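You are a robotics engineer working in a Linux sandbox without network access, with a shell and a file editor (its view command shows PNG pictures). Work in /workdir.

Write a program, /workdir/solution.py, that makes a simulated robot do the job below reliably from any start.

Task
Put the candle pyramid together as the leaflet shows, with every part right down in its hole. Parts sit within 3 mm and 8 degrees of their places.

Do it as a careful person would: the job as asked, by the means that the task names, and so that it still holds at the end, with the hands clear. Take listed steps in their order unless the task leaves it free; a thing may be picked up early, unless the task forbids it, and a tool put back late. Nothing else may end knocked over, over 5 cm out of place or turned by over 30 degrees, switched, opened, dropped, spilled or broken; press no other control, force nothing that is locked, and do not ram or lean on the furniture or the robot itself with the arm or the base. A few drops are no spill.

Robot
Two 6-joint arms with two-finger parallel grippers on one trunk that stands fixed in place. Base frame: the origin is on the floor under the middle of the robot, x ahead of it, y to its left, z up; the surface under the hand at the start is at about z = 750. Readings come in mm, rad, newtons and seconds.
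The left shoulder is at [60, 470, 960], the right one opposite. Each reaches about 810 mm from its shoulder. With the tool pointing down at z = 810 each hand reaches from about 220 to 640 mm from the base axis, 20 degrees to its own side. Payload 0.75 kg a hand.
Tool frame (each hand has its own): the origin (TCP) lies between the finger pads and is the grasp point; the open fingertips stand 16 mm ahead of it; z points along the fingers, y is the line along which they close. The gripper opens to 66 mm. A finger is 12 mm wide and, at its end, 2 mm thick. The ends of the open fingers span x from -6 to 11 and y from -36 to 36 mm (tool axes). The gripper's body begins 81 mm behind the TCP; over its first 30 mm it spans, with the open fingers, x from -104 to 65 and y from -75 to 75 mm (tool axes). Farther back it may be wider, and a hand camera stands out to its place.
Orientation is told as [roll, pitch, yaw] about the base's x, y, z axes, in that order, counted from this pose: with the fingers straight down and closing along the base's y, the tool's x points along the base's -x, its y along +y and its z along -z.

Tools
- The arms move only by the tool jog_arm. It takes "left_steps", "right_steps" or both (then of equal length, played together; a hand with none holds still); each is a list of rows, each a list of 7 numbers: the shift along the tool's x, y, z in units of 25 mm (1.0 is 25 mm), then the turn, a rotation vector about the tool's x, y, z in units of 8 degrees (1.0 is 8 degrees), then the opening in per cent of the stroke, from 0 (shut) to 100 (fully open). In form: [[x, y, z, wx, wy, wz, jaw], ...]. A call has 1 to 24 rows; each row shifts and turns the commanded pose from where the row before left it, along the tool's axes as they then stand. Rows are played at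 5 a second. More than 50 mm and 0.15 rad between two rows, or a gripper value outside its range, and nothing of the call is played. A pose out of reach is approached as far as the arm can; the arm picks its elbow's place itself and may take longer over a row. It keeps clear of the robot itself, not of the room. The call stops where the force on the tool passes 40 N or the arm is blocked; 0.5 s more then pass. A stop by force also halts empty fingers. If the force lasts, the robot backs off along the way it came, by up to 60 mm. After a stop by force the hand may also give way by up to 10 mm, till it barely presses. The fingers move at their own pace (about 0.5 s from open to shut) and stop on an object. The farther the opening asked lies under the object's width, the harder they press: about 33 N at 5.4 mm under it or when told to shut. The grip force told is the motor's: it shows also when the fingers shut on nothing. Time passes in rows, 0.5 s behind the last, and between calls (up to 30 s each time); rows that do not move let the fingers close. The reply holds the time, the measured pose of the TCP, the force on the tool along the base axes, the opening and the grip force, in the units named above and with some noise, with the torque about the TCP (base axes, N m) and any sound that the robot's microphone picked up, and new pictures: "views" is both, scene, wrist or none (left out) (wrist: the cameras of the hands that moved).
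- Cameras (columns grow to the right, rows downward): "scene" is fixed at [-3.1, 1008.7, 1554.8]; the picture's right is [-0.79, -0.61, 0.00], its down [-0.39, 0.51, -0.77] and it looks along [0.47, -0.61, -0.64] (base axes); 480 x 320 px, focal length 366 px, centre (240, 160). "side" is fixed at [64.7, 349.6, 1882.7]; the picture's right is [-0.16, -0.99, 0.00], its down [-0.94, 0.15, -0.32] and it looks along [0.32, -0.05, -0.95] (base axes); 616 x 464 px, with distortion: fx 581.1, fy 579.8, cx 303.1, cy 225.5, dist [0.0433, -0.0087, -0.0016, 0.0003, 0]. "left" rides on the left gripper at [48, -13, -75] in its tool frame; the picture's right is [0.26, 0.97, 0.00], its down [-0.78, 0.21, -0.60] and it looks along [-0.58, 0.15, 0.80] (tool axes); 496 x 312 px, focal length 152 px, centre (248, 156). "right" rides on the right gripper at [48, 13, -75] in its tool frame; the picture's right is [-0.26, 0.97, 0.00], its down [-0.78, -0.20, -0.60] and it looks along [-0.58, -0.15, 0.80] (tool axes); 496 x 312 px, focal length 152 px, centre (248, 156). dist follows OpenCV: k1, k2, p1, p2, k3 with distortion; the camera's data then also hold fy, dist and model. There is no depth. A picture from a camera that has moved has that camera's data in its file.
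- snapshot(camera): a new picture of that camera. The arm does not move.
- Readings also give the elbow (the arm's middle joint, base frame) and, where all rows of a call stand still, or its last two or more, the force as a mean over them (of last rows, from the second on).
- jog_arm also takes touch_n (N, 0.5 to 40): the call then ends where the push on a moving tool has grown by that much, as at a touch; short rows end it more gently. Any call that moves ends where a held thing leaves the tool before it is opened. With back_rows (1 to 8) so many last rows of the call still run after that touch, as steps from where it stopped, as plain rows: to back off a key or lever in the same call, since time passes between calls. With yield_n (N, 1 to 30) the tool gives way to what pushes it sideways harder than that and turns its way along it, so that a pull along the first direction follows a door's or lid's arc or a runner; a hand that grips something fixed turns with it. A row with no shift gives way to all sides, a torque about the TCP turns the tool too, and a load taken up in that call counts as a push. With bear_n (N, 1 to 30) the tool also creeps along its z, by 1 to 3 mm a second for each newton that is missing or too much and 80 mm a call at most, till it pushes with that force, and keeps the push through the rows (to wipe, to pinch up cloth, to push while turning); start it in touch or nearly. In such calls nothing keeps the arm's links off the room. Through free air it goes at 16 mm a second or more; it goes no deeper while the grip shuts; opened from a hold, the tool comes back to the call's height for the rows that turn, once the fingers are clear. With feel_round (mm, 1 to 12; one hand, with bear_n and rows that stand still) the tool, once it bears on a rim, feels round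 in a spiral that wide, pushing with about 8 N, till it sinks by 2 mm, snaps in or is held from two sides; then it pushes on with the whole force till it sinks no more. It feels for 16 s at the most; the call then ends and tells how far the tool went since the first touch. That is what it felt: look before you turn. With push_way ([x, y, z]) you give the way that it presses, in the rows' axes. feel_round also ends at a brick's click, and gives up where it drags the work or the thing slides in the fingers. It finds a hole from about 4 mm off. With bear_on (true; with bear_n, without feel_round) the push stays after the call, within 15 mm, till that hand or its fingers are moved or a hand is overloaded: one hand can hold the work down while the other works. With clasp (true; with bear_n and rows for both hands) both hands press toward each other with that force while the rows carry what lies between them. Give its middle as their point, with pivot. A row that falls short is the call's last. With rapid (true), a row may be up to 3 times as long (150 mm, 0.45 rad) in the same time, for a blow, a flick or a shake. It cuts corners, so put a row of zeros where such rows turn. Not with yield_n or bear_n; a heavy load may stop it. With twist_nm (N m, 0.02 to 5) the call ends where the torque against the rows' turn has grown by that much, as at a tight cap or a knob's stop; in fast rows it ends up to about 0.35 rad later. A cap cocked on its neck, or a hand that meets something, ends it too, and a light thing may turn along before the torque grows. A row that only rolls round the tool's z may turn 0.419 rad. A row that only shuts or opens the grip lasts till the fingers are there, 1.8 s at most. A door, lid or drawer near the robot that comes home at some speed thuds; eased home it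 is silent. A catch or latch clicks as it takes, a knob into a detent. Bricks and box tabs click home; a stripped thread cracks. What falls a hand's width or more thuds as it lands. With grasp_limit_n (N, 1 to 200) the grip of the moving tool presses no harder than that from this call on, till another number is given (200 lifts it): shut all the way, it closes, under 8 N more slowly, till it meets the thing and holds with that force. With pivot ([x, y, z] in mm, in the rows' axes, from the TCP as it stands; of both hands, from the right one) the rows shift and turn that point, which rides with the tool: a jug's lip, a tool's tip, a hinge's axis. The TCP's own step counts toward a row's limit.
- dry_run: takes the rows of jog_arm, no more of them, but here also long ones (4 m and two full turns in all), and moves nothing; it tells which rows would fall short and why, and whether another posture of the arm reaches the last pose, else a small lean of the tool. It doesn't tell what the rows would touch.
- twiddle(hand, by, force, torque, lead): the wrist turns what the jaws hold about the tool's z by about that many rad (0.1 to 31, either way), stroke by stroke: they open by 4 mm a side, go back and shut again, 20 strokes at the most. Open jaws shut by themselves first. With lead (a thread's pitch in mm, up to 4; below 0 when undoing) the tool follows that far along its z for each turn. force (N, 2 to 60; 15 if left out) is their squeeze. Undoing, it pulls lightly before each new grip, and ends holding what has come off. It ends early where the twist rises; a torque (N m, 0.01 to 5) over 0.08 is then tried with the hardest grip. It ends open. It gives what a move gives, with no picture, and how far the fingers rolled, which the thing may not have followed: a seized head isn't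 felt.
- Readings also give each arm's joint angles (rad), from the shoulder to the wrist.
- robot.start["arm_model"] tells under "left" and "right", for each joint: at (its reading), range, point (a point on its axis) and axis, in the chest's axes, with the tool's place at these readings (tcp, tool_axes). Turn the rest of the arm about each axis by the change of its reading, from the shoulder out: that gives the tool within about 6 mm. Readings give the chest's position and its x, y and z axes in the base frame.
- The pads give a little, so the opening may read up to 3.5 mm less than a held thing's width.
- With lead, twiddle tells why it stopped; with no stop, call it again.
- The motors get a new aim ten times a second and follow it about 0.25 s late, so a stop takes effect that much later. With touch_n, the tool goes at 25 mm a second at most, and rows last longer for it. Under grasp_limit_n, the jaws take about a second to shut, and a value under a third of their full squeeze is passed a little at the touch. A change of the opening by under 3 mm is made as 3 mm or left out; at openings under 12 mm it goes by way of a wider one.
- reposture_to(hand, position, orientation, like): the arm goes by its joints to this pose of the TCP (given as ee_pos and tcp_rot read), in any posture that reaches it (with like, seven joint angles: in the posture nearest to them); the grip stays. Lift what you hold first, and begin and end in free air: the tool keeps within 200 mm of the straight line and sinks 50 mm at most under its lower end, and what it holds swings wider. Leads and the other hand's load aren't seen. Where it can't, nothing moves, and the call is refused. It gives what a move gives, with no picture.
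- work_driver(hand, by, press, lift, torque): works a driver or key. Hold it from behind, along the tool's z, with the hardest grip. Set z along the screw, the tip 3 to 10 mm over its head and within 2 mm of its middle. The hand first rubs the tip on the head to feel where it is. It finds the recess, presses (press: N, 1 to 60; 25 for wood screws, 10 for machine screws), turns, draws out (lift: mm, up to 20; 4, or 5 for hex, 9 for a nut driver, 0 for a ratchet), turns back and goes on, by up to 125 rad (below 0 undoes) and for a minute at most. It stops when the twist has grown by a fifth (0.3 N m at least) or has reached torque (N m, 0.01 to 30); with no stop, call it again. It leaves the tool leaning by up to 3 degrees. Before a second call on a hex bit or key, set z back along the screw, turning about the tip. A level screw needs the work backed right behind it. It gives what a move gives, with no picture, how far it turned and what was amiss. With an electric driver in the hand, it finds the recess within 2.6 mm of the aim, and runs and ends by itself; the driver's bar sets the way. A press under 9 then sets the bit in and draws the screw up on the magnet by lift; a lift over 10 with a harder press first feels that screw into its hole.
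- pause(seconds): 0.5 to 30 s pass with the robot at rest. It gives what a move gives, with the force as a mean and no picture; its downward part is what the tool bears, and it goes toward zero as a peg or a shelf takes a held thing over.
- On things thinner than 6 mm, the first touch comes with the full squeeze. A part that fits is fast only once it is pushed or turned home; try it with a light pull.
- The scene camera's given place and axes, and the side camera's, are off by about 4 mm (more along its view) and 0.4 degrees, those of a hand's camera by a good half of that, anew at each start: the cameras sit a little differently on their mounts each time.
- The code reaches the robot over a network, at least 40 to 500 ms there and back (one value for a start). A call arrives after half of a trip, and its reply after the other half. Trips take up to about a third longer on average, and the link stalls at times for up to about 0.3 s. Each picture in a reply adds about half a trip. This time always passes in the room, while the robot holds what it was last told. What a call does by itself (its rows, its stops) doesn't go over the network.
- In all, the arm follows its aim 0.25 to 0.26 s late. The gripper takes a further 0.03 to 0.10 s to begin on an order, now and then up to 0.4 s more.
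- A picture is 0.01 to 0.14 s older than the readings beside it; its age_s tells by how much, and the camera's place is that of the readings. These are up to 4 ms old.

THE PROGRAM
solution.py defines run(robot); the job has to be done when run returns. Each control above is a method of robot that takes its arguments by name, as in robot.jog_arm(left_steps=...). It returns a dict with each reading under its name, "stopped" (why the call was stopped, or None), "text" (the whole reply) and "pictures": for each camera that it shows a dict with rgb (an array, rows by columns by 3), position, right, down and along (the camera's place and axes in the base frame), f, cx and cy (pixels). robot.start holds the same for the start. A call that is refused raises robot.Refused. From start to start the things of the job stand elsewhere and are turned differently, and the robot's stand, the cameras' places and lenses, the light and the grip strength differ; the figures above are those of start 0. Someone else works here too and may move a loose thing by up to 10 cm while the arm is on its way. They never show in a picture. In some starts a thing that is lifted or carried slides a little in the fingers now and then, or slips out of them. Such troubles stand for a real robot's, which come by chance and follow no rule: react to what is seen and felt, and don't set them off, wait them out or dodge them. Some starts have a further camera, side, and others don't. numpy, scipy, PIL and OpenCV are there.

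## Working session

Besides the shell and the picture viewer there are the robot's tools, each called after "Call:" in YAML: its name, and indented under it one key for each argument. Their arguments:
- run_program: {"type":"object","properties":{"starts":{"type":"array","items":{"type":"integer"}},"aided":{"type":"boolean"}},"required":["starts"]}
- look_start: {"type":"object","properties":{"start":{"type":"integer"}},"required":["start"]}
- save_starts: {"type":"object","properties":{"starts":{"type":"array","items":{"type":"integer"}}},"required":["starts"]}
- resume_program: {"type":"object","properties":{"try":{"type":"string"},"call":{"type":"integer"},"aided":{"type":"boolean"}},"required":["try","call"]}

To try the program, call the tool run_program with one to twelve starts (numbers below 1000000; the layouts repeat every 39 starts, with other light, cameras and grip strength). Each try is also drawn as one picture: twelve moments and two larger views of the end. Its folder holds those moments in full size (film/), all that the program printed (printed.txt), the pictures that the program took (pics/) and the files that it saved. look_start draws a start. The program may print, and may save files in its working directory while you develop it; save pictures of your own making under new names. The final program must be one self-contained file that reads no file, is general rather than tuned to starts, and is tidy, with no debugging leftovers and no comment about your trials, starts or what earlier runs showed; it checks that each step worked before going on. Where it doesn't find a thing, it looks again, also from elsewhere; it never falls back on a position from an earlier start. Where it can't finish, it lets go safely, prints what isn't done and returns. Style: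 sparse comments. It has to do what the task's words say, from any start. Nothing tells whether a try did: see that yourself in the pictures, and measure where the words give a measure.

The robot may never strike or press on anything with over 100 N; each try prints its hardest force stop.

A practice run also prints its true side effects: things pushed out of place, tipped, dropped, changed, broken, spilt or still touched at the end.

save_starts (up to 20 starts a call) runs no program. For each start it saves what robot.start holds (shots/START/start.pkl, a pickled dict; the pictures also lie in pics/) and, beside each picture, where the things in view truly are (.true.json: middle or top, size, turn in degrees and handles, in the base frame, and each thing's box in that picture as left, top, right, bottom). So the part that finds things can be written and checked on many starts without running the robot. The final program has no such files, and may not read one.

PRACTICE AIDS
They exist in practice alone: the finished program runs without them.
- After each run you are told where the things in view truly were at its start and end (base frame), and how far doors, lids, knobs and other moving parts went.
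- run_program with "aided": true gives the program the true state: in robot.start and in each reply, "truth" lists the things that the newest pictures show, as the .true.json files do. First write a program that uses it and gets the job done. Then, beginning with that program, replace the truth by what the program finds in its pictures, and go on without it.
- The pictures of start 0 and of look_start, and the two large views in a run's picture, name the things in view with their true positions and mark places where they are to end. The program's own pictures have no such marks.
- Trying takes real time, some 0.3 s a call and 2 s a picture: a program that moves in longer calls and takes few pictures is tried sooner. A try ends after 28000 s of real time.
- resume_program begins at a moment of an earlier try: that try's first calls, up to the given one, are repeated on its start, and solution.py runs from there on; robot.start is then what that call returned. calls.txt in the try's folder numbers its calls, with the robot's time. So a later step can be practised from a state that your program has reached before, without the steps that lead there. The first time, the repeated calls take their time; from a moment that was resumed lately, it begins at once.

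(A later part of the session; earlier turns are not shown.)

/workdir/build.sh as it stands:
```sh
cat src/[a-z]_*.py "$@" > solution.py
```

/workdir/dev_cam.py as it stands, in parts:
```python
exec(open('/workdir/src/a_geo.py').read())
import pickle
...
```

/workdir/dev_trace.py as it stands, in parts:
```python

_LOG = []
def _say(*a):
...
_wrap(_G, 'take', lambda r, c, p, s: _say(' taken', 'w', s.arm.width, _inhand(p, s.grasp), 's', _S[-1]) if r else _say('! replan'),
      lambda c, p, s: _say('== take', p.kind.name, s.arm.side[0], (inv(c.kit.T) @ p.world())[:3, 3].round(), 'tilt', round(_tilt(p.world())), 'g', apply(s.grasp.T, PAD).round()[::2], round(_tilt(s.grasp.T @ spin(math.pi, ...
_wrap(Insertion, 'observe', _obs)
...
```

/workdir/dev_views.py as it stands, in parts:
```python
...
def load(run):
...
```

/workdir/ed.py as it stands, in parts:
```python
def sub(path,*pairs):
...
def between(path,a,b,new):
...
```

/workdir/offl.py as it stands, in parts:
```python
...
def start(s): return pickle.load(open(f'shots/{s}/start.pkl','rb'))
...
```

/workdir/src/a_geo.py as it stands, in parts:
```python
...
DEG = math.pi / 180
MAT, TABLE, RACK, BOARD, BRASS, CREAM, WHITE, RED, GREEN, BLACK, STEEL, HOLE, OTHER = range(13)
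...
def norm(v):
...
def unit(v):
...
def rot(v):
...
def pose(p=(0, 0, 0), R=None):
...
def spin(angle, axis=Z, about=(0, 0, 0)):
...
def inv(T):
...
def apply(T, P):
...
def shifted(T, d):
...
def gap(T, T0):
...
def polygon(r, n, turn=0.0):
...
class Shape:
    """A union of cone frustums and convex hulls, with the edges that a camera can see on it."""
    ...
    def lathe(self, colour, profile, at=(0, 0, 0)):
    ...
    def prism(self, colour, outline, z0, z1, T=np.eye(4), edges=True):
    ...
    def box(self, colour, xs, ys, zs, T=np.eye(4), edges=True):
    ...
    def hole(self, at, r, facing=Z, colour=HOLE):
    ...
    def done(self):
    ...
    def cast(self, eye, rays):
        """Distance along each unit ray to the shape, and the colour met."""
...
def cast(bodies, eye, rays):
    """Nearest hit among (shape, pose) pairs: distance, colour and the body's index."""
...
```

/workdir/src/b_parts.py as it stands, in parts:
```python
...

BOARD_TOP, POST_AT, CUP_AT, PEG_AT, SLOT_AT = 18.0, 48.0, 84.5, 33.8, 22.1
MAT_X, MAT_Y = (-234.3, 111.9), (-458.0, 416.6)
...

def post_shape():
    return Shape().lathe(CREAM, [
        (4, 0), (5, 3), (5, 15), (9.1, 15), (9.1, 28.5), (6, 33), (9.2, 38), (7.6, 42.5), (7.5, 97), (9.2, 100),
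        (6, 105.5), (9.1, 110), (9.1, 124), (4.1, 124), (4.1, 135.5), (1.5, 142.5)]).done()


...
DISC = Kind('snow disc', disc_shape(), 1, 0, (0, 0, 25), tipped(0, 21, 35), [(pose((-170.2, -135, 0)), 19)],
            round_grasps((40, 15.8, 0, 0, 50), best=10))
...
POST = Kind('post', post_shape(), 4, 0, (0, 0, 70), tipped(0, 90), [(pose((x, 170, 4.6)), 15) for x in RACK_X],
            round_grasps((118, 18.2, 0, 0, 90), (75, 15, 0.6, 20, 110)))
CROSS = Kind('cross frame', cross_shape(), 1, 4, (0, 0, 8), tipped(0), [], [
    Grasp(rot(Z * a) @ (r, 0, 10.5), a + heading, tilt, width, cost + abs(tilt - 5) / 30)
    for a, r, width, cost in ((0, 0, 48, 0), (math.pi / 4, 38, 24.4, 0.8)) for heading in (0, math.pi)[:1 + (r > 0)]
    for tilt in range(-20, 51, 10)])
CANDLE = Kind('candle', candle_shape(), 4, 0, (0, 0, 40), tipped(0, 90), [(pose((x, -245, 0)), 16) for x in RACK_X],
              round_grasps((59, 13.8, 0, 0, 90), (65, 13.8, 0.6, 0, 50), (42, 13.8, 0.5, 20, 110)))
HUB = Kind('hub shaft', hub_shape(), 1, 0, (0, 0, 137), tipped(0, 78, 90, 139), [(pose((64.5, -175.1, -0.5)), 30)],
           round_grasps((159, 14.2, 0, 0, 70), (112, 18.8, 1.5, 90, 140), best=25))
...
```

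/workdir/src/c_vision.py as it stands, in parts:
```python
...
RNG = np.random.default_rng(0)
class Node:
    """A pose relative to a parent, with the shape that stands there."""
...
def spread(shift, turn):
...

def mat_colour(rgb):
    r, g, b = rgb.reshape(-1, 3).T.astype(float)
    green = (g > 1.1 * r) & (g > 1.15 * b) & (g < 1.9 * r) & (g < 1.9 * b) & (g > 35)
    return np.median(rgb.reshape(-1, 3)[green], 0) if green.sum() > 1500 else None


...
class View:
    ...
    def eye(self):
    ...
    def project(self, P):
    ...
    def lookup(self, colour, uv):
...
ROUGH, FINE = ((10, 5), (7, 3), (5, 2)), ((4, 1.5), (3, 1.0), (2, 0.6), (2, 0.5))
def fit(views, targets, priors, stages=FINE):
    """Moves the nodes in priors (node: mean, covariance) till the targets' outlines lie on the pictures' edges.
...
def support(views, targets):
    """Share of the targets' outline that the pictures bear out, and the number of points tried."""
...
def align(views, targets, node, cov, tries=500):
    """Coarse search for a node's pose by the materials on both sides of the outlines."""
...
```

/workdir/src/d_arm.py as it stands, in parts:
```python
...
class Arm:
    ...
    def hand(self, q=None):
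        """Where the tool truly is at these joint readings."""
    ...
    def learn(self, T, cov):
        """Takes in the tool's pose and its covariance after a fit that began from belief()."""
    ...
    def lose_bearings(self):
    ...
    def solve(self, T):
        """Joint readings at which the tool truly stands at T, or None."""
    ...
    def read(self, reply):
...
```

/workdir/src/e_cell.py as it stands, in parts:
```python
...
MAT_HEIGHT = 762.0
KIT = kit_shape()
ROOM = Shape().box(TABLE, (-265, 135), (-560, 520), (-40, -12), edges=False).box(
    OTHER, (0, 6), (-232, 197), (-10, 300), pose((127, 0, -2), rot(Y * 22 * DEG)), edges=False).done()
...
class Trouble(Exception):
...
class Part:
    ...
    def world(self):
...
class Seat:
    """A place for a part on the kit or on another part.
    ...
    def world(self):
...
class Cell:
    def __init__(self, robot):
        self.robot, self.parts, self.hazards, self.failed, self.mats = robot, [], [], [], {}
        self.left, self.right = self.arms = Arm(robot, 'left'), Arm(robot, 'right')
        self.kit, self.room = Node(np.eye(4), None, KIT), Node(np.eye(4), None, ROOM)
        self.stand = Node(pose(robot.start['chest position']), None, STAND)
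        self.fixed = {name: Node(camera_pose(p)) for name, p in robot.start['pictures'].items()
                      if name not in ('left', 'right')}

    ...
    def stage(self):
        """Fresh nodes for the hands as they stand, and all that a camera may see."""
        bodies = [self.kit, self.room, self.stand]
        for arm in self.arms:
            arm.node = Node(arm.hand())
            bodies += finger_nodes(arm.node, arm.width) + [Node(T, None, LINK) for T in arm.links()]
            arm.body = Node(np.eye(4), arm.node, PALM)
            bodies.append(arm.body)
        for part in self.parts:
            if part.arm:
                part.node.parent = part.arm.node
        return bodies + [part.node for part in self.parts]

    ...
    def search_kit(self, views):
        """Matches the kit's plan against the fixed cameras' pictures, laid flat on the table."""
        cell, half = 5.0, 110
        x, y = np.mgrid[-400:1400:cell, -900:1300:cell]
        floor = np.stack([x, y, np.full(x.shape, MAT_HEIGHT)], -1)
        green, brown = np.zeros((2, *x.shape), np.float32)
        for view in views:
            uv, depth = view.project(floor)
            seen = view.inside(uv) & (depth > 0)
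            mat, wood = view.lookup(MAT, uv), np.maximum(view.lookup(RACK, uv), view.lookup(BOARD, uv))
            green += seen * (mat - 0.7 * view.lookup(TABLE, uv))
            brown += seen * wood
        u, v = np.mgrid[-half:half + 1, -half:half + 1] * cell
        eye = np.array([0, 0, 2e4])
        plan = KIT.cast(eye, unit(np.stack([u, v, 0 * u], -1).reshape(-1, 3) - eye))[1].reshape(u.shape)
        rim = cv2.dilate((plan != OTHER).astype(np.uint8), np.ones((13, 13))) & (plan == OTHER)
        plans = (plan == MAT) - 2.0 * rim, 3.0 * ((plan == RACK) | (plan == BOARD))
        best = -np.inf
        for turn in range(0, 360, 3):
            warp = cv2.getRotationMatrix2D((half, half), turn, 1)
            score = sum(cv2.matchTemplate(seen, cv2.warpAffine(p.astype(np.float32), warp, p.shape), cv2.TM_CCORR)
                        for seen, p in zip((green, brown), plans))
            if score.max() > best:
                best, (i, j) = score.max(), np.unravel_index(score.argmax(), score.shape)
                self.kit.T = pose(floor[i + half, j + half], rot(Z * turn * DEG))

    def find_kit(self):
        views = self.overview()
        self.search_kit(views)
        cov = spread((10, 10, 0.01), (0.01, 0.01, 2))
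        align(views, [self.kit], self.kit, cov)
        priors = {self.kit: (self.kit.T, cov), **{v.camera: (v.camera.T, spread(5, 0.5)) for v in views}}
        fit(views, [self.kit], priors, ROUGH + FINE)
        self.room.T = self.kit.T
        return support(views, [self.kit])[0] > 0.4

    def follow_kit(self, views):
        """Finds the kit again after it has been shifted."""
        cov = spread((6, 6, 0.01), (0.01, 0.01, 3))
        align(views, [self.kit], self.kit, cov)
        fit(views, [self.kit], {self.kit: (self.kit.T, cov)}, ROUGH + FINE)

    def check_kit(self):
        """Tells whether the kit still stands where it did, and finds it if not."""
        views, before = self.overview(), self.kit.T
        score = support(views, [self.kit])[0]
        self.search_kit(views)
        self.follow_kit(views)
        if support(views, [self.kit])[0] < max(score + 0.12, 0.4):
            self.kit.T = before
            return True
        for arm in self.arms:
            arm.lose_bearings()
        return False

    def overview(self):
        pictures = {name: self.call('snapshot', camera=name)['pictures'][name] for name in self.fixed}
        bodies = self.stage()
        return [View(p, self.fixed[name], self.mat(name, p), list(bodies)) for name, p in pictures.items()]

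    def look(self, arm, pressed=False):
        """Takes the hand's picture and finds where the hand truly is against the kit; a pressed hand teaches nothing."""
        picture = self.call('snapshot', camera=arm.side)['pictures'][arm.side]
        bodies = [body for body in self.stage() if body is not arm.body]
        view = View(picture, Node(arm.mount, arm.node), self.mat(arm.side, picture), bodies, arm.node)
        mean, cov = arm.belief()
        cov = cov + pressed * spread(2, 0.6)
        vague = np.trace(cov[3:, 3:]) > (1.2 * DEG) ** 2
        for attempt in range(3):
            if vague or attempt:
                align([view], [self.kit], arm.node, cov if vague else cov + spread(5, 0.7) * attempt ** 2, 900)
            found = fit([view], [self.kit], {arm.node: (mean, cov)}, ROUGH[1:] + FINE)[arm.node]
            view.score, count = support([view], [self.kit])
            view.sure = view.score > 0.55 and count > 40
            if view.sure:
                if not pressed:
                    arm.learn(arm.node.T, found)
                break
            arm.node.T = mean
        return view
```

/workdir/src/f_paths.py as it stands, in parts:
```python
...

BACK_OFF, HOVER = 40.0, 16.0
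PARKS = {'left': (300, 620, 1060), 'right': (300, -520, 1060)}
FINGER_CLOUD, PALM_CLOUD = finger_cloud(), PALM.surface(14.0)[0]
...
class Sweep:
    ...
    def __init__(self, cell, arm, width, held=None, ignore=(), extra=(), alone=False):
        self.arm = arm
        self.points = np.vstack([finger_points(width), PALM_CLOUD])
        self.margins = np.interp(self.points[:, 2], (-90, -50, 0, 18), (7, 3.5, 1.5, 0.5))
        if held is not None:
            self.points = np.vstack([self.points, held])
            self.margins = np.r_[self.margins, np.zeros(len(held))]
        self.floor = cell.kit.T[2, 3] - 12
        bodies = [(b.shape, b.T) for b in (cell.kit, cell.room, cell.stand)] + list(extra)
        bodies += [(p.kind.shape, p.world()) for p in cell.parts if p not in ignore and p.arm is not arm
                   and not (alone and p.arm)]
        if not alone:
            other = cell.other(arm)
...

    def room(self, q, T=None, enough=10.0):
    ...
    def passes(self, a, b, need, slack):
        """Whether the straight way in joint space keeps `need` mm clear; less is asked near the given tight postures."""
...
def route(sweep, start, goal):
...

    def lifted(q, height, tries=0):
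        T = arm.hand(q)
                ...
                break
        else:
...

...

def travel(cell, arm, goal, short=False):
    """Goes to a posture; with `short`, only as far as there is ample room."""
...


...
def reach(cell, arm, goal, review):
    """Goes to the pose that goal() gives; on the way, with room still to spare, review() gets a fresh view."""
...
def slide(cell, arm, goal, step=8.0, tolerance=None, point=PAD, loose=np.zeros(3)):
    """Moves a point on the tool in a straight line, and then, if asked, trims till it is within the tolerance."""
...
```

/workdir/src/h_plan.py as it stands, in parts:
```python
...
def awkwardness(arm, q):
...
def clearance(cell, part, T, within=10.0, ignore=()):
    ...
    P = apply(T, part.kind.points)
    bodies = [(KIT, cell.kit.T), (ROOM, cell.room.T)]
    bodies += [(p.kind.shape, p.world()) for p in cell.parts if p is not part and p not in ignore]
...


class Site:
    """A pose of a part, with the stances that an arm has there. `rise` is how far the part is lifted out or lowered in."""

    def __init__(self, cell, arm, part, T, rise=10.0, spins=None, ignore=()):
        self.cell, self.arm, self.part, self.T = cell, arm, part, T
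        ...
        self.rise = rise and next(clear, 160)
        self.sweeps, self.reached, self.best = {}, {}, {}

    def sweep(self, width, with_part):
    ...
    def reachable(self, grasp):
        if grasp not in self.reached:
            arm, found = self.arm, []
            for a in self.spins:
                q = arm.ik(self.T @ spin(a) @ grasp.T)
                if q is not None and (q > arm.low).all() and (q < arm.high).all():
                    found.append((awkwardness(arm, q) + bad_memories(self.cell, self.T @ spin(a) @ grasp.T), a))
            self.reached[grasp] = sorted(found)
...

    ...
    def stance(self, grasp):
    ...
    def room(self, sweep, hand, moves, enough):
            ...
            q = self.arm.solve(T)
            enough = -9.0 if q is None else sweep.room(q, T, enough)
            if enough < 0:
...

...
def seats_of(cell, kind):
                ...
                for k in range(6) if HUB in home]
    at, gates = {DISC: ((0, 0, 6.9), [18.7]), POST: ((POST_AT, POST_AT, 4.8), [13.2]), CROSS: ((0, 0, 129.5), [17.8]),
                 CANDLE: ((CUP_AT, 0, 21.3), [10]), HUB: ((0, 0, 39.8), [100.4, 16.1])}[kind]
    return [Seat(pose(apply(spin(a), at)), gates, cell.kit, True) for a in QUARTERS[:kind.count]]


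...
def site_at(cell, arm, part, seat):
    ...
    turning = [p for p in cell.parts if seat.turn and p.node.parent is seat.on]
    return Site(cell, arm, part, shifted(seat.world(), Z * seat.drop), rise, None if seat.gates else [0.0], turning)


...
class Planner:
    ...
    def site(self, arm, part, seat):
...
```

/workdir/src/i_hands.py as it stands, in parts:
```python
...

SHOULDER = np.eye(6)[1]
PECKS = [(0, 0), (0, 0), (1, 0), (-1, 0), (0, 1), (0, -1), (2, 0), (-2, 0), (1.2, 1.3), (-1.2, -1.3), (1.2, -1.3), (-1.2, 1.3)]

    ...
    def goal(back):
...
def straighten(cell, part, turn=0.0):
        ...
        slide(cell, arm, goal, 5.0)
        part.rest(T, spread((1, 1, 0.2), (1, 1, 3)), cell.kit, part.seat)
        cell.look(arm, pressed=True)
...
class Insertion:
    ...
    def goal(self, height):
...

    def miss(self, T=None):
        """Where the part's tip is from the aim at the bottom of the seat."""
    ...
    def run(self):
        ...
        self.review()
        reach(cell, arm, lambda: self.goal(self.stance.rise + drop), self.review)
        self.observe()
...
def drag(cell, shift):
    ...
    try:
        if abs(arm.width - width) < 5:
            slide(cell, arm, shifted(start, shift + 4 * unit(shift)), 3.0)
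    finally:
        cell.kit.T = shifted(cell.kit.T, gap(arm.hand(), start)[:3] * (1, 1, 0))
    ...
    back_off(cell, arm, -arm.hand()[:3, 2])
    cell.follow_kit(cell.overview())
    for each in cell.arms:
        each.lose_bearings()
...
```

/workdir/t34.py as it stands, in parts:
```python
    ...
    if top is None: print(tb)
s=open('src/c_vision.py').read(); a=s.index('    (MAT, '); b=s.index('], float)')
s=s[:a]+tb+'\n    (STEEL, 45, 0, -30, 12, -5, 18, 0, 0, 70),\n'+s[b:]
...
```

```bash
cd /workdir && cat > tmp.py <<'EOF'
from ed import *
between('src/a_geo.py','BOARD_TOP, POST_AT','def post_shape','''BOARD_TOP, POST_AT, CUP_AT, PEG_AT, SLOT_AT = 19.8, 48.0, 83.1, 34.0, 22.1
MAT_X, MAT_Y = (-234.4, 112.7), (-458.0, 416.6)
QUARTERS = np.arange(4) * math.pi / 2


def kit_shape():
    s = Shape(4.0).box(MAT, MAT_X, MAT_Y, (-2, 0))
    racks = [(-45.5, 169.8, 144.5, 15.1, 19.8), (-45.7, -245, 144.5, 15, 15.9), (64.5, -175.1, 19.9, 19.9, 29.8),
             (-170.2, -135.2, 20.1, 20.1, 19.6), (-193, 15.2, 12.6, 35.2, 8.1)]
    racks += [(-185 + 89.5 * i, 262.6, 12, 21.9, 14.8) for i in range(2)]
    racks += [(-185 + 84.7 * i, -322.8, 12, 21.9, 14.8) for i in range(4)]
    for x, y, a, b, h in racks:
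        s.box(RACK, (x - a, x + a), (y - b, y + b), (0, h))
    return s.done()


def base_shape():
    s = Shape(3.0).prism(BOARD, polygon(110.2, 8, math.pi / 8), 0, BOARD_TOP)
    for a in QUARTERS:
        cup = apply(spin(a), (CUP_AT, 0, 0))
        s.hole(apply(spin(a), (POST_AT, POST_AT, BOARD_TOP)), 5.0)
        s.lathe(BRASS, [(14.9, BOARD_TOP), (14.9, 23), (9.9, 23), (9.9, 33.9)], cup).hole(cup + 33.9 * Z, 7.2)
    return s.lathe(BRASS, [(11.1, BOARD_TOP), (11.1, 25.1)]).hole((0, 0, 25.1), 3.0).done()


''')
sub('src/c_vision.py',('''def mat_colour(''','''def sliding(shift, turn):
    return spread((shift, shift, 0.01), (0.01, 0.01, turn))


def mat_colour('''))
sub('src/e_cell.py',
('KIT = kit_shape()','KIT, BASE = kit_shape(), base_shape()'),
('''        self.stand = Node(''','''        self.base = Node(np.eye(4), self.kit, BASE)
        self.fixtures = [self.kit, self.base]
        self.stand = Node('''),
('bodies = [self.kit, self.room, self.stand]','bodies = [*self.fixtures, self.room, self.stand]'),
('''plan = KIT.cast(eye, unit(np.stack([u, v, 0 * u], -1).reshape(-1, 3) - eye))[1].reshape(u.shape)''',
'''rays = unit(np.stack([u, v, 0 * u], -1).reshape(-1, 3) - eye)
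        plan = cast([(KIT, np.eye(4)), (BASE, self.base.T)], eye, rays)[1].reshape(u.shape)'''))
between('src/e_cell.py','    def find_kit','    def overview','''    def find_kit(self):
        views = self.overview()
        self.search_kit(views)
        align(views, self.fixtures, self.kit, sliding(10, 2))
        priors = {self.kit: (self.kit.T, sliding(10, 2)), **{v.camera: (v.camera.T, spread(5, 0.5)) for v in views}}
        fit(views, self.fixtures, priors, ROUGH + FINE)
        self.room.T = self.kit.T
        return support(views, self.fixtures)[0] > 0.4

    def follow_kit(self, views):
        """Finds the kit again after it has been shifted."""
        align(views, self.fixtures, self.kit, sliding(6, 3))
        fit(views, self.fixtures, {self.kit: (self.kit.T, sliding(6, 3))}, ROUGH + FINE)

    def search_base(self, views):
        """Tries places all over the mat for the pyramid's base, which stands loose on it."""
        before, found = self.base.T, []
        places = np.array(list(itertools.product(range(-130, 131, 5), range(-130, 131, 5), [0])))
        rings = [(BOARD, np.c_[polygon(75, 20) + polygon(95, 28), np.full(48, BOARD_TOP)]),
                 (MAT, np.c_[polygon(122, 32), np.zeros(32)])]
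        score = sum(view.lookup(colour, view.project(apply(self.kit.T, places[:, None] + ring))[0]).sum(1)
                    for view in views for colour, ring in rings)
        for turn in range(-45, 45, 10):
            self.base.T = pose(places[score.argmax()], rot(Z * turn * DEG) @ before[:3, :3])
            fit(views, [self.base], {self.base: (self.base.T, sliding(6, 6))}, ROUGH[2:] + FINE)
            found.append((support(views, [self.base])[0], turn, self.base.T))
        self.base.T = max(found)[2]

    def check_kit(self):
        """Tells whether the kit and the base still stand where they did, and finds them if not."""
        views, same = self.overview(), True
        for node, searches in ((self.kit, (self.search_kit, self.follow_kit)), (self.base, (self.search_base,))):
            before, score = node.T, support(views, [node])[0]
            for search in searches:
                search(views)
            if support(views, [node])[0] < max(score + 0.15, 0.45):
                node.T = before
            else:
                same = False
                for arm in self.arms:
                    arm.lose_bearings()
        return same

''')
between('src/e_cell.py','        vague = np.trace',None,'''        vague, base, tried = np.trace(cov[3:, 3:]) > (1.2 * DEG) ** 2, self.base.T, []
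        for handicap, astray, pushed in ((0, 0, False), (0.02, 1, False), (0.08, 0, True), (0.04, 4, False)):
            arm.node.T, self.base.T = mean, base
            drift = sliding(8, 4) if pushed else sliding(0.4 + 0.4 * pressed, 0.2)
            if vague or astray:
                align([view], self.fixtures, arm.node, cov + spread(5, 0.7) * astray, 900)
            if pushed:
                fit([view], [self.kit], {arm.node: (mean, cov)}, ROUGH[2:] + FINE[:2])
                align([view], [self.base], self.base, drift)
            found = fit([view], self.fixtures, {arm.node: (mean, cov), self.base: (base, drift)}, ROUGH[1:] + FINE)
            score, count = support([view], self.fixtures)
            tried.append((score - handicap, handicap, score, count, arm.node.T, self.base.T, found[arm.node]))
            if all(good > 0.58 or n < 25 for good, n in (support([view], [node]) for node in self.fixtures)):
                break
        view.score, count, T, self.base.T, doubt = max(tried)[2:]
        view.sure = view.score > 0.55 and count > 28
        arm.node.T, self.base.T = (T, self.base.T) if view.sure else (mean, base)
        if view.sure and not pressed:
            arm.learn(T, doubt)
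        return view
''')
sub('src/f_paths.py',('''[(b.shape, b.T) for b in (cell.kit, cell.room, cell.stand)]''','''[(b.shape, b.world()) for b in (*cell.fixtures, cell.room, cell.stand)]'''))
between('src/f_paths.py','    def lifted(','def travel','''    def lifted(q, height, way=0, jitter=0.0):
        T, up = arm.hand(q), None
        if way < 3:
            up = arm.solve(shifted(T, (Z + unit((arm.shoulder - T[:3, 3]) * (1, 1, 0)) * 0.3 * way) * height))
        if up is None or np.abs(up - q).max() > 1.2:
            up = q - SHOULDER * height / 450
        return np.clip(up + RNG.normal(size=6) * (1, 1, 1, 1, 1, 0) * jitter, arm.low, arm.high)

    def ways():
        yield []
        for way, height in itertools.product((0, 3, 1), (40, 80, 130, 190)):
            yield [lifted(start, height, way), lifted(goal, height, way)]
        for n in range(45):
            heights, kinds = RNG.uniform((20, 70, 70, 20), (60, 260, 260, 60)), RNG.integers(0, 5, 2).repeat(2)
            yield [lifted(q, h, way, (h > 60) * n / 150) for q, h, way in zip((start, start, goal, goal), heights, kinds)]

    for need in 22, 12, 6, 2:
        for way in ways():
            way = [start, *way, goal]
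            if all(sweep.passes(a, b, need, slack) for a, b in zip(way, way[1:])):
                return way
    raise Trouble('no clear way for the %s arm' % arm.side)


''')
sub('src/f_paths.py',('BACK_OFF, HOVER = 40.0, 16.0\n','BACK_OFF, HOVER, SHOULDER = 40.0, 16.0, np.eye(6)[1]\n'))
sub('src/h_plan.py',
('''[(KIT, cell.kit.T), (ROOM, cell.room.T)]''','''[(b.shape, b.world()) for b in (*cell.fixtures, cell.room)]'''),
('''            enough = -9.0 if q is None else sweep.room(q, T, enough)''','''            reached = q is not None and q[2] > 0.5 and np.minimum(q - self.arm.low, self.arm.high - q).min() > 0.02
            enough = sweep.room(q, T, enough) if reached else -9.0'''),
('''    at, gates = {DISC: ((0, 0, 6.9), [18.7]), POST: ((POST_AT, POST_AT, 4.8), [13.2]), CROSS: ((0, 0, 129.5), [17.8]),
                 CANDLE: ((CUP_AT, 0, 21.3), [10]), HUB: ((0, 0, 39.8), [100.4, 16.1])}[kind]
    return [Seat(pose(apply(spin(a), at)), gates, cell.kit, True)''','''    at, gates = {DISC: ((0, 0, 6.7), [18.4]), POST: ((POST_AT, POST_AT, 4.8), [15]), CROSS: ((0, 0, 129.3), [18]),
                 CANDLE: ((CUP_AT, 0, 21.5), [12.4]), HUB: ((0, 0, 38.7), [101.1, 17])}[kind]
    return [Seat(pose(apply(spin(a), at)), gates, cell.base, True)'''),
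('''self.sweeps, self.reached, self.best = {}, {}, {}''','''self.sweeps, self.reached, self.best, self.sight = {}, {}, {}, 0.0'''),
('''            arm, found = self.arm, []
''','''            arm, found = self.arm, []
            tip = inv(grasp.T @ arm.mount)[:3, 3]
            blind = self.sight * np.clip(math.atan2(abs(tip[1]), tip[2]) / DEG - 44, 0, 20) / 10
'''),
('''found.append((awkwardness(arm, q) + bad''','''found.append((blind + awkwardness(arm, q) + bad'''),
('''    return Site(cell, arm, part, shifted(seat.world(), Z * seat.drop), rise, None if seat.gates else [0.0], turning)
''','''    site = Site(cell, arm, part, shifted(seat.world(), Z * seat.drop), rise, None if seat.gates else [0.0], turning)
    site.sight = (0.5 + seat.final) * bool(seat.gates)
    return site
'''),
('''`rise` is how far the part is lifted out or lowered in."""''','''
    
    `rise` is how far the part is lifted out or lowered in, and `sight` how much it matters to see its tip."""'''),
('''has there. 
    
''','''has there.

'''))
sub('src/i_hands.py',('SHOULDER = np.eye(6)[1]\n',''),
('''spread((1, 1, 0.2), (1, 1, 3)), cell.kit, part.seat)''','''spread((1, 1, 0.2), (1, 1, 3)), part.seat.on, part.seat)'''),
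('''        reach(cell, arm, lambda: self.goal(self.stance.rise + drop), self.review)''','''        reach(cell, arm, self.entrance, self.review)'''),
('''    def miss(self''','''    def entrance(self):
        """The pose from which the part is lowered; a little lower than planned where the arm is at its limit."""
        goals = [self.goal(self.stance.rise + self.seat.drop - less) for less in (0, 3, 6, 9)]
        return next((T for T in goals if self.arm.solve(T) is not None), goals[0])

    def miss(self'''),
('''        if abs(arm.width - width) < 5:
            slide(cell, arm, shifted(start, shift + 4 * unit(shift)), 3.0)
''','''        lead = 8 * unit(shift)
        for _ in range(4 if abs(arm.width - width) < 5 else 0):
            slide(cell, arm, shifted(start, shift + lead), 3.0)
            left = (shift - gap(arm.hand(), start)[:3]) * (1, 1, 0)
            lead = lead + left
            if norm(left) < 5 or norm(lead) > 45:
                break
'''),
('''        slide(cell, arm, shifted(start, shift + lead), 3.0)''','''        slide(cell, arm, next((T for T in (shifted(start, shift + lead * k) for k in (1, 0.5)) if arm.solve(T) is not None),
                                  shifted(start, shift)), 3.0)'''),
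('''    cell.follow_kit(cell.overview())
''','''    cell.follow_kit(cell.overview())
'''))
sub('dev_trace.py',("'t', round(s.arm.reply['time'])))","'t', round(s.arm.reply['time']), 'wall', round(_T.time() - _T0), round(_T.process_time()), 'base', c.base.T[:2, 3]))"),
('_LOG = []','import time as _T\n_T0 = _T.time()\nMOST_MISHAPS = 6\n_LOG = []'))
EOF
python tmp.py && sh build.sh && cat > tmp.py <<'EOF'
exec(open('dev.py').read())
V=pickle.load(open('views_35.pkl','rb'))
class Fake:
    Refused=KeyError
    def __init__(s,n): s.start=offl.start(n)
    def snapshot(s,camera): return s.start
for n in (0,5,22):
    c=Cell(Fake(n)); ok=c.find_kit(); K=c.kit.T; v=c.overview(); print(n,ok,K[:2,3].round(1),[round(support(v,[f])[0],2) for f in c.fixtures],c.check_kit(),end=' ')
    c.base.T=pose((60,-50,0),rot(Z*.3)); t=time.time(); print(c.check_kit(),gap(c.base.T,np.eye(4))[[0,1,5]].round(2),end=' ')
    c.kit.T=shifted(K,(50,30,0)); print(c.check_kit(),gap(c.kit.T,K)[[0,1,5]].round(2),round(time.time()-t))
    c.base.T=pose((7,-6,0),rot(Z*.05)); v=c.look(c.left); print('   ',v.sure,round(v.score,2),gap(c.base.T,np.eye(4))[[0,1,5]].round(2))
EOF
python tmp.py; OMP_NUM_THREADS=1 timeout 400 python t46.py 12 14
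```

```text
12 [523. 290.] cand 4.3(60/60), vane 1.5(15/20), vane 2.4(4/0), vane 3.7(48/30), vane 4.1(26/30), vane 7.1(46/50), DRAG[-38.   0.]l, vaneR>m 9.2(34/47)[76s], vane 1.4(26/20) | 159sTraceback (most recent call last):
  File "/workdir/tmp.py", line 2, in <module>
    between('src/a_geo.py','BOARD_TOP, POST_AT','def post_shape','''BOARD_TOP, POST_AT, CUP_AT, PEG_AT, SLOT_AT = 19.8, 48.0, 83.1, 34.0, 22.1
    ~~~~~~~^^^^^^^^^^^^^^^^^^^^^^^^^^^^^^^^^^^^^^^^^^^^^^^^^^^^^^^^^^^^^^^^^^^^^^^^^^^^^^^^^^^^^^^^^^^^^^^^^^^^^^^^^^^^^^^^^^^^^^^^^^^^^^^^^^^
    MAT_X, MAT_Y = (-234.4, 112.7), (-458.0, 416.6)
    ^^^^^^^^^^^^^^^^^^^^^^^^^^^^^^^^^^^^^^^^^^^^^^^
    ...<22 lines>...
    
    
    ''')
    ^^^^
  File "/workdir/ed.py", line 8, in between
    path='/workdir/'+path; s=open(path).read(); i=s.index(a); j=s.index(b,i+1) if b else len(s)
                                                  ~~~~~~~^^^
ValueError: substring not found
Traceback (most recent call last):
  File "/workdir/tmp.py", line 2, in <module>
    between('src/a_geo.py','BOARD_TOP, POST_AT','def post_shape','''BOARD_TOP, POST_AT, CUP_AT, PEG_AT, SLOT_AT = 19.8, 48.0, 83.1, 34.0, 22.1
    ~~~~~~~^^^^^^^^^^^^^^^^^^^^^^^^^^^^^^^^^^^^^^^^^^^^^^^^^^^^^^^^^^^^^^^^^^^^^^^^^^^^^^^^^^^^^^^^^^^^^^^^^^^^^^^^^^^^^^^^^^^^^^^^^^^^^^^^^^^
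  File "/workdir/ed.py", line 8, in between
    path='/workdir/'+path; s=open(path).read(); i=s.index(a); j=s.index(b,i+1) if b else len(s)
                                                  ~~~~~~~^^^
ValueError: substring not found
```

```bash
cd /workdir && ls && wc -l src/*.py && cat tmp.py | head -150
```

```text
build.sh
dev.py
dev_all.py
dev_arm.py
dev_ba.py
dev_cam.py
dev_find.py
dev_fing.py
dev_gmm.py
dev_k.py
dev_kit.py
dev_log.py
dev_shape.py
dev_trace.py
dev_truth.py
dev_views.py
ed.py
explib.py
fl.py
found.pkl
mont.py
o1.txt
o2.txt
offl.py
pics
pk.py
plot.py
runs
shots
show.py
sm.py
solution.py
src
start0
t1.py
t10.py
t11.py
t12.py
t13.py
t14.py
t15.py
t16.py
t17.py
t18.py
t19.py
t2.py
t20.py
t21.py
t22.py
t23.py
t24.py
t25.py
t26.py
t27.py
t28.py
t29.py
t3.py
t30.py
t31.py
t32.py
t33.py
t34.py
t35.py
t36.py
t37.py
t38.py
t39.py
t4.py
t40.py
t41.py
t42.py
t43.py
t44.py
t45.py
t46.py
t47.py
t5.py
t50.py
t51.py
t52.py
t6.py
t7.py
t8.py
t9.py
tmp.py
trc.sh
tz.py
v
views_0.pkl
views_35.pkl
x1.py
x2.py
x3.py
x4.py
x5.py
x6.py
x7.py
   288 src/a_geo.py
   161 src/b_parts.py
   234 src/c_vision.py
   158 src/d_arm.py
   291 src/e_cell.py
   193 src/f_paths.py
   163 src/g_find.py
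   236 src/h_plan.py
   354 src/i_hands.py
   339 src/j_job.py
  2417 total
from ed import *
between('src/a_geo.py','BOARD_TOP, POST_AT','def post_shape','''BOARD_TOP, POST_AT, CUP_AT, PEG_AT, SLOT_AT = 19.8, 48.0, 83.1, 34.0, 22.1
MAT_X, MAT_Y = (-234.4, 112.7), (-458.0, 416.6)
QUARTERS = np.arange(4) * math.pi / 2


def kit_shape():
    s = Shape(4.0).box(MAT, MAT_X, MAT_Y, (-2, 0))
    racks = [(-45.5, 169.8, 144.5, 15.1, 19.8), (-45.7, -245, 144.5, 15, 15.9), (64.5, -175.1, 19.9, 19.9, 29.8),
             (-170.2, -135.2, 20.1, 20.1, 19.6), (-193, 15.2, 12.6, 35.2, 8.1)]
    racks += [(-185 + 89.5 * i, 262.6, 12, 21.9, 14.8) for i in range(2)]
    racks += [(-185 + 84.7 * i, -322.8, 12, 21.9, 14.8) for i in range(4)]
    for x, y, a, b, h in racks:
        s.box(RACK, (x - a, x + a), (y - b, y + b), (0, h))
    return s.done()


def base_shape():
    s = Shape(3.0).prism(BOARD, polygon(110.2, 8, math.pi / 8), 0, BOARD_TOP)
    for a in QUARTERS:
        cup = apply(spin(a), (CUP_AT, 0, 0))
        s.hole(apply(spin(a), (POST_AT, POST_AT, BOARD_TOP)), 5.0)
        s.lathe(BRASS, [(14.9, BOARD_TOP), (14.9, 23), (9.9, 23), (9.9, 33.9)], cup).hole(cup + 33.9 * Z, 7.2)
    return s.lathe(BRASS, [(11.1, BOARD_TOP), (11.1, 25.1)]).hole((0, 0, 25.1), 3.0).done()


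''')
sub('src/c_vision.py',('''def mat_colour(''','''def sliding(shift, turn):
    return spread((shift, shift, 0.01), (0.01, 0.01, turn))


def mat_colour('''))
sub('src/e_cell.py',
('KIT = kit_shape()','KIT, BASE = kit_shape(), base_shape()'),
('''        self.stand = Node(''','''        self.base = Node(np.eye(4), self.kit, BASE)
        self.fixtures = [self.kit, self.base]
        self.stand = Node('''),
('bodies = [self.kit, self.room, self.stand]','bodies = [*self.fixtures, self.room, self.stand]'),
('''plan = KIT.cast(eye, unit(np.stack([u, v, 0 * u], -1).reshape(-1, 3) - eye))[1].reshape(u.shape)''',
'''rays = unit(np.stack([u, v, 0 * u], -1).reshape(-1, 3) - eye)
        plan = cast([(KIT, np.eye(4)), (BASE, self.base.T)], eye, rays)[1].reshape(u.shape)'''))
between('src/e_cell.py','    def find_kit','    def overview','''    def find_kit(self):
        views = self.overview()
        self.search_kit(views)
        align(views, self.fixtures, self.kit, sliding(10, 2))
        priors = {self.kit: (self.kit.T, sliding(10, 2)), **{v.camera: (v.camera.T, spread(5, 0.5)) for v in views}}
        fit(views, self.fixtures, priors, ROUGH + FINE)
        self.room.T = self.kit.T
        return support(views, self.fixtures)[0] > 0.4

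    def follow_kit(self, views):
        """Finds the kit again after it has been shifted."""
        align(views, self.fixtures, self.kit, sliding(6, 3))
        fit(views, self.fixtures, {self.kit: (self.kit.T, sliding(6, 3))}, ROUGH + FINE)

    def search_base(self, views):
        """Tries places all over the mat for the pyramid's base, which stands loose on it."""
        before, found = self.base.T, []
        places = np.array(list(itertools.product(range(-130, 131, 5), range(-130, 131, 5), [0])))
        rings = [(BOARD, np.c_[polygon(75, 20) + polygon(95, 28), np.full(48, BOARD_TOP)]),
                 (MAT, np.c_[polygon(122, 32), np.zeros(32)])]
        score = sum(view.lookup(colour, view.project(apply(self.kit.T, places[:, None] + ring))[0]).sum(1)
                    for view in views for colour, ring in rings)
        for turn in range(-45, 45, 10):
            self.base.T = pose(places[score.argmax()], rot(Z * turn * DEG) @ before[:3, :3])
            fit(views, [self.base], {self.base: (self.base.T, sliding(6, 6))}, ROUGH[2:] + FINE)
            found.append((support(views, [self.base])[0], turn, self.base.T))
        self.base.T = max(found)[2]

    def check_kit(self):
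        """Tells whether the kit and the base still stand where they did, and finds them if not."""
        views, same = self.overview(), True
        for node, searches in ((self.kit, (self.search_kit, self.follow_kit)), (self.base, (self.search_base,))):
            before, score = node.T, support(views, [node])[0]
            for search in searches:
                search(views)
            if support(views, [node])[0] < max(score + 0.15, 0.45):
                node.T = before
            else:
                same = False
                for arm in self.arms:
                    arm.lose_bearings()
        return same

''')
between('src/e_cell.py','        vague = np.trace',None,'''        vague, base, tried = np.trace(cov[3:, 3:]) > (1.2 * DEG) ** 2, self.base.T, []
        for handicap, astray, pushed in ((0, 0, False), (0.02, 1, False), (0.08, 0, True), (0.04, 4, False)):
            arm.node.T, self.base.T = mean, base
            drift = sliding(8, 4) if pushed else sliding(0.4 + 0.4 * pressed, 0.2)
            if vague or astray:
                align([view], self.fixtures, arm.node, cov + spread(5, 0.7) * astray, 900)
            if pushed:
                fit([view], [self.kit], {arm.node: (mean, cov)}, ROUGH[2:] + FINE[:2])
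                align([view], [self.base], self.base, drift)
            found = fit([view], self.fixtures, {arm.node: (mean, cov), self.base: (base, drift)}, ROUGH[1:] + FINE)
            score, count = support([view], self.fixtures)
            tried.append((score - handicap, handicap, score, count, arm.node.T, self.base.T, found[arm.node]))
            if all(good > 0.58 or n < 25 for good, n in (support([view], [node]) for node in self.fixtures)):
                break
        view.score, count, T, self.base.T, doubt = max(tried)[2:]
        view.sure = view.score > 0.55 and count > 28
        arm.node.T, self.base.T = (T, self.base.T) if view.sure else (mean, base)
        if view.sure and not pressed:
            arm.learn(T, doubt)
        return view
''')
sub('src/f_paths.py',('''[(b.shape, b.T) for b in (cell.kit, cell.room, cell.stand)]''','''[(b.shape, b.world()) for b in (*cell.fixtures, cell.room, cell.stand)]'''))
between('src/f_paths.py','    def lifted(','def travel','''    def lifted(q, height, way=0, jitter=0.0):
        T, up = arm.hand(q), None
        if way < 3:
            up = arm.solve(shifted(T, (Z + unit((arm.shoulder - T[:3, 3]) * (1, 1, 0)) * 0.3 * way) * height))
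        if up is None or np.abs(up - q).max() > 1.2:
            up = q - SHOULDER * height / 450
        return np.clip(up + RNG.normal(size=6) * (1, 1, 1, 1, 1, 0) * jitter, arm.low, arm.high)

    def ways():
        yield []
        for way, height in itertools.product((0, 3, 1), (40, 80, 130, 190)):
            yield [lifted(start, height, way), lifted(goal, height, way)]
        for n in range(45):
            heights, kinds = RNG.uniform((20, 70, 70, 20), (60, 260, 260, 60)), RNG.integers(0, 5, 2).repeat(2)
            yield [lifted(q, h, way, (h > 60) * n / 150) for q, h, way in zip((start, start, goal, goal), heights, kinds)]

    for need in 22, 12, 6, 2:
        for way in ways():
            way = [start, *way, goal]
            if all(sweep.passes(a, b, need, slack) for a, b in zip(way, way[1:])):
                return way
    raise Trouble('no clear way for the %s arm' % arm.side)


''')
sub('src/f_paths.py',('BACK_OFF, HOVER = 40.0, 16.0\n','BACK_OFF, HOVER, SHOULDER = 40.0, 16.0, np.eye(6)[1]\n'))
sub('src/h_plan.py',
('''[(KIT, cell.kit.T), (ROOM, cell.room.T)]''','''[(b.shape, b.world()) for b in (*cell.fixtures, cell.room)]'''),
('''            enough = -9.0 if q is None else sweep.room(q, T, enough)''','''            reached = q is not None and q[2] > 0.5 and np.minimum(q - self.arm.low, self.arm.high - q).min() > 0.02
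            enough = sweep.room(q, T, enough) if reached else -9.0'''),
('''    at, gates = {DISC: ((0, 0, 6.9), [18.7]), POST: ((POST_AT, POST_AT, 4.8), [13.2]), CROSS: ((0, 0, 129.5), [17.8]),
                 CANDLE: ((CUP_AT, 0, 21.3), [10]), HUB: ((0, 0, 39.8), [100.4, 16.1])}[kind]
    return [Seat(pose(apply(spin(a), at)), gates, cell.kit, True)''','''    at, gates = {DISC: ((0, 0, 6.7), [18.4]), POST: ((POST_AT, POST_AT, 4.8), [15]), CROSS: ((0, 0, 129.3), [18]),
                 CANDLE: ((CUP_AT, 0, 21.5), [12.4]), HUB: ((0, 0, 38.7), [101.1, 17])}[kind]
    return [Seat(pose(apply(spin(a), at)), gates, cell.base, True)'''),
('''self.sweeps, self.reached, self.best = {}, {}, {}''','''self.sweeps, self.reached, self.best, self.sight = {}, {}, {}, 0.0'''),
('''            arm, found = self.arm, []
''','''            arm, found = self.arm, []
            tip = inv(grasp.T @ arm.mount)[:3, 3]
            blind = self.sight * np.clip(math.atan2(abs(tip[1]), tip[2]) / DEG - 44, 0, 20) / 10
'''),
('''found.append((awkwardness(arm, q) + bad''','''found.append((blind + awkwardness(arm, q) + bad'''),
('''    return Site(cell, arm, part, shifted(seat.world(), Z * seat.drop), rise, None if seat.gates else [0.0], turning)
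```

```bash
cd /workdir && sed -n 150,400p tmp.py; cp -r src /tmp/src_before_edit1
```

```text
('''    return Site(cell, arm, part, shifted(seat.world(), Z * seat.drop), rise, None if seat.gates else [0.0], turning)
''','''    site = Site(cell, arm, part, shifted(seat.world(), Z * seat.drop), rise, None if seat.gates else [0.0], turning)
    site.sight = (0.5 + seat.final) * bool(seat.gates)
    return site
'''),
('''`rise` is how far the part is lifted out or lowered in."""''','''
    
    `rise` is how far the part is lifted out or lowered in, and `sight` how much it matters to see its tip."""'''),
('''has there. 
    
''','''has there.

'''))
sub('src/i_hands.py',('SHOULDER = np.eye(6)[1]\n',''),
('''spread((1, 1, 0.2), (1, 1, 3)), cell.kit, part.seat)''','''spread((1, 1, 0.2), (1, 1, 3)), part.seat.on, part.seat)'''),
('''        reach(cell, arm, lambda: self.goal(self.stance.rise + drop), self.review)''','''        reach(cell, arm, self.entrance, self.review)'''),
('''    def miss(self''','''    def entrance(self):
        """The pose from which the part is lowered; a little lower than planned where the arm is at its limit."""
        goals = [self.goal(self.stance.rise + self.seat.drop - less) for less in (0, 3, 6, 9)]
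        return next((T for T in goals if self.arm.solve(T) is not None), goals[0])

    def miss(self'''),
('''        if abs(arm.width - width) < 5:
            slide(cell, arm, shifted(start, shift + 4 * unit(shift)), 3.0)
''','''        lead = 8 * unit(shift)
        for _ in range(4 if abs(arm.width - width) < 5 else 0):
            slide(cell, arm, shifted(start, shift + lead), 3.0)
            left = (shift - gap(arm.hand(), start)[:3]) * (1, 1, 0)
            lead = lead + left
            if norm(left) < 5 or norm(lead) > 45:
                break
'''),
('''        slide(cell, arm, shifted(start, shift + lead), 3.0)''','''        slide(cell, arm, next((T for T in (shifted(start, shift + lead * k) for k in (1, 0.5)) if arm.solve(T) is not None),
                                  shifted(start, shift)), 3.0)'''),
('''    cell.follow_kit(cell.overview())
''','''    cell.follow_kit(cell.overview())
'''))
sub('dev_trace.py',("'t', round(s.arm.reply['time'])))","'t', round(s.arm.reply['time']), 'wall', round(_T.time() - _T0), round(_T.process_time()), 'base', c.base.T[:2, 3]))"),
('_LOG = []','import time as _T\n_T0 = _T.time()\nMOST_MISHAPS = 6\n_LOG = []'))
```

```bash
cd /workdir && sed -i "s#between('src/a_geo.py','BOARD_TOP#between('src/b_parts.py','BOARD_TOP#" tmp.py && cp tmp.py edit1.py && python edit1.py && sh build.sh && wc -l solution.py && python -c "exec(open('solution.py').read())"
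```

```text
2468 solution.py
```

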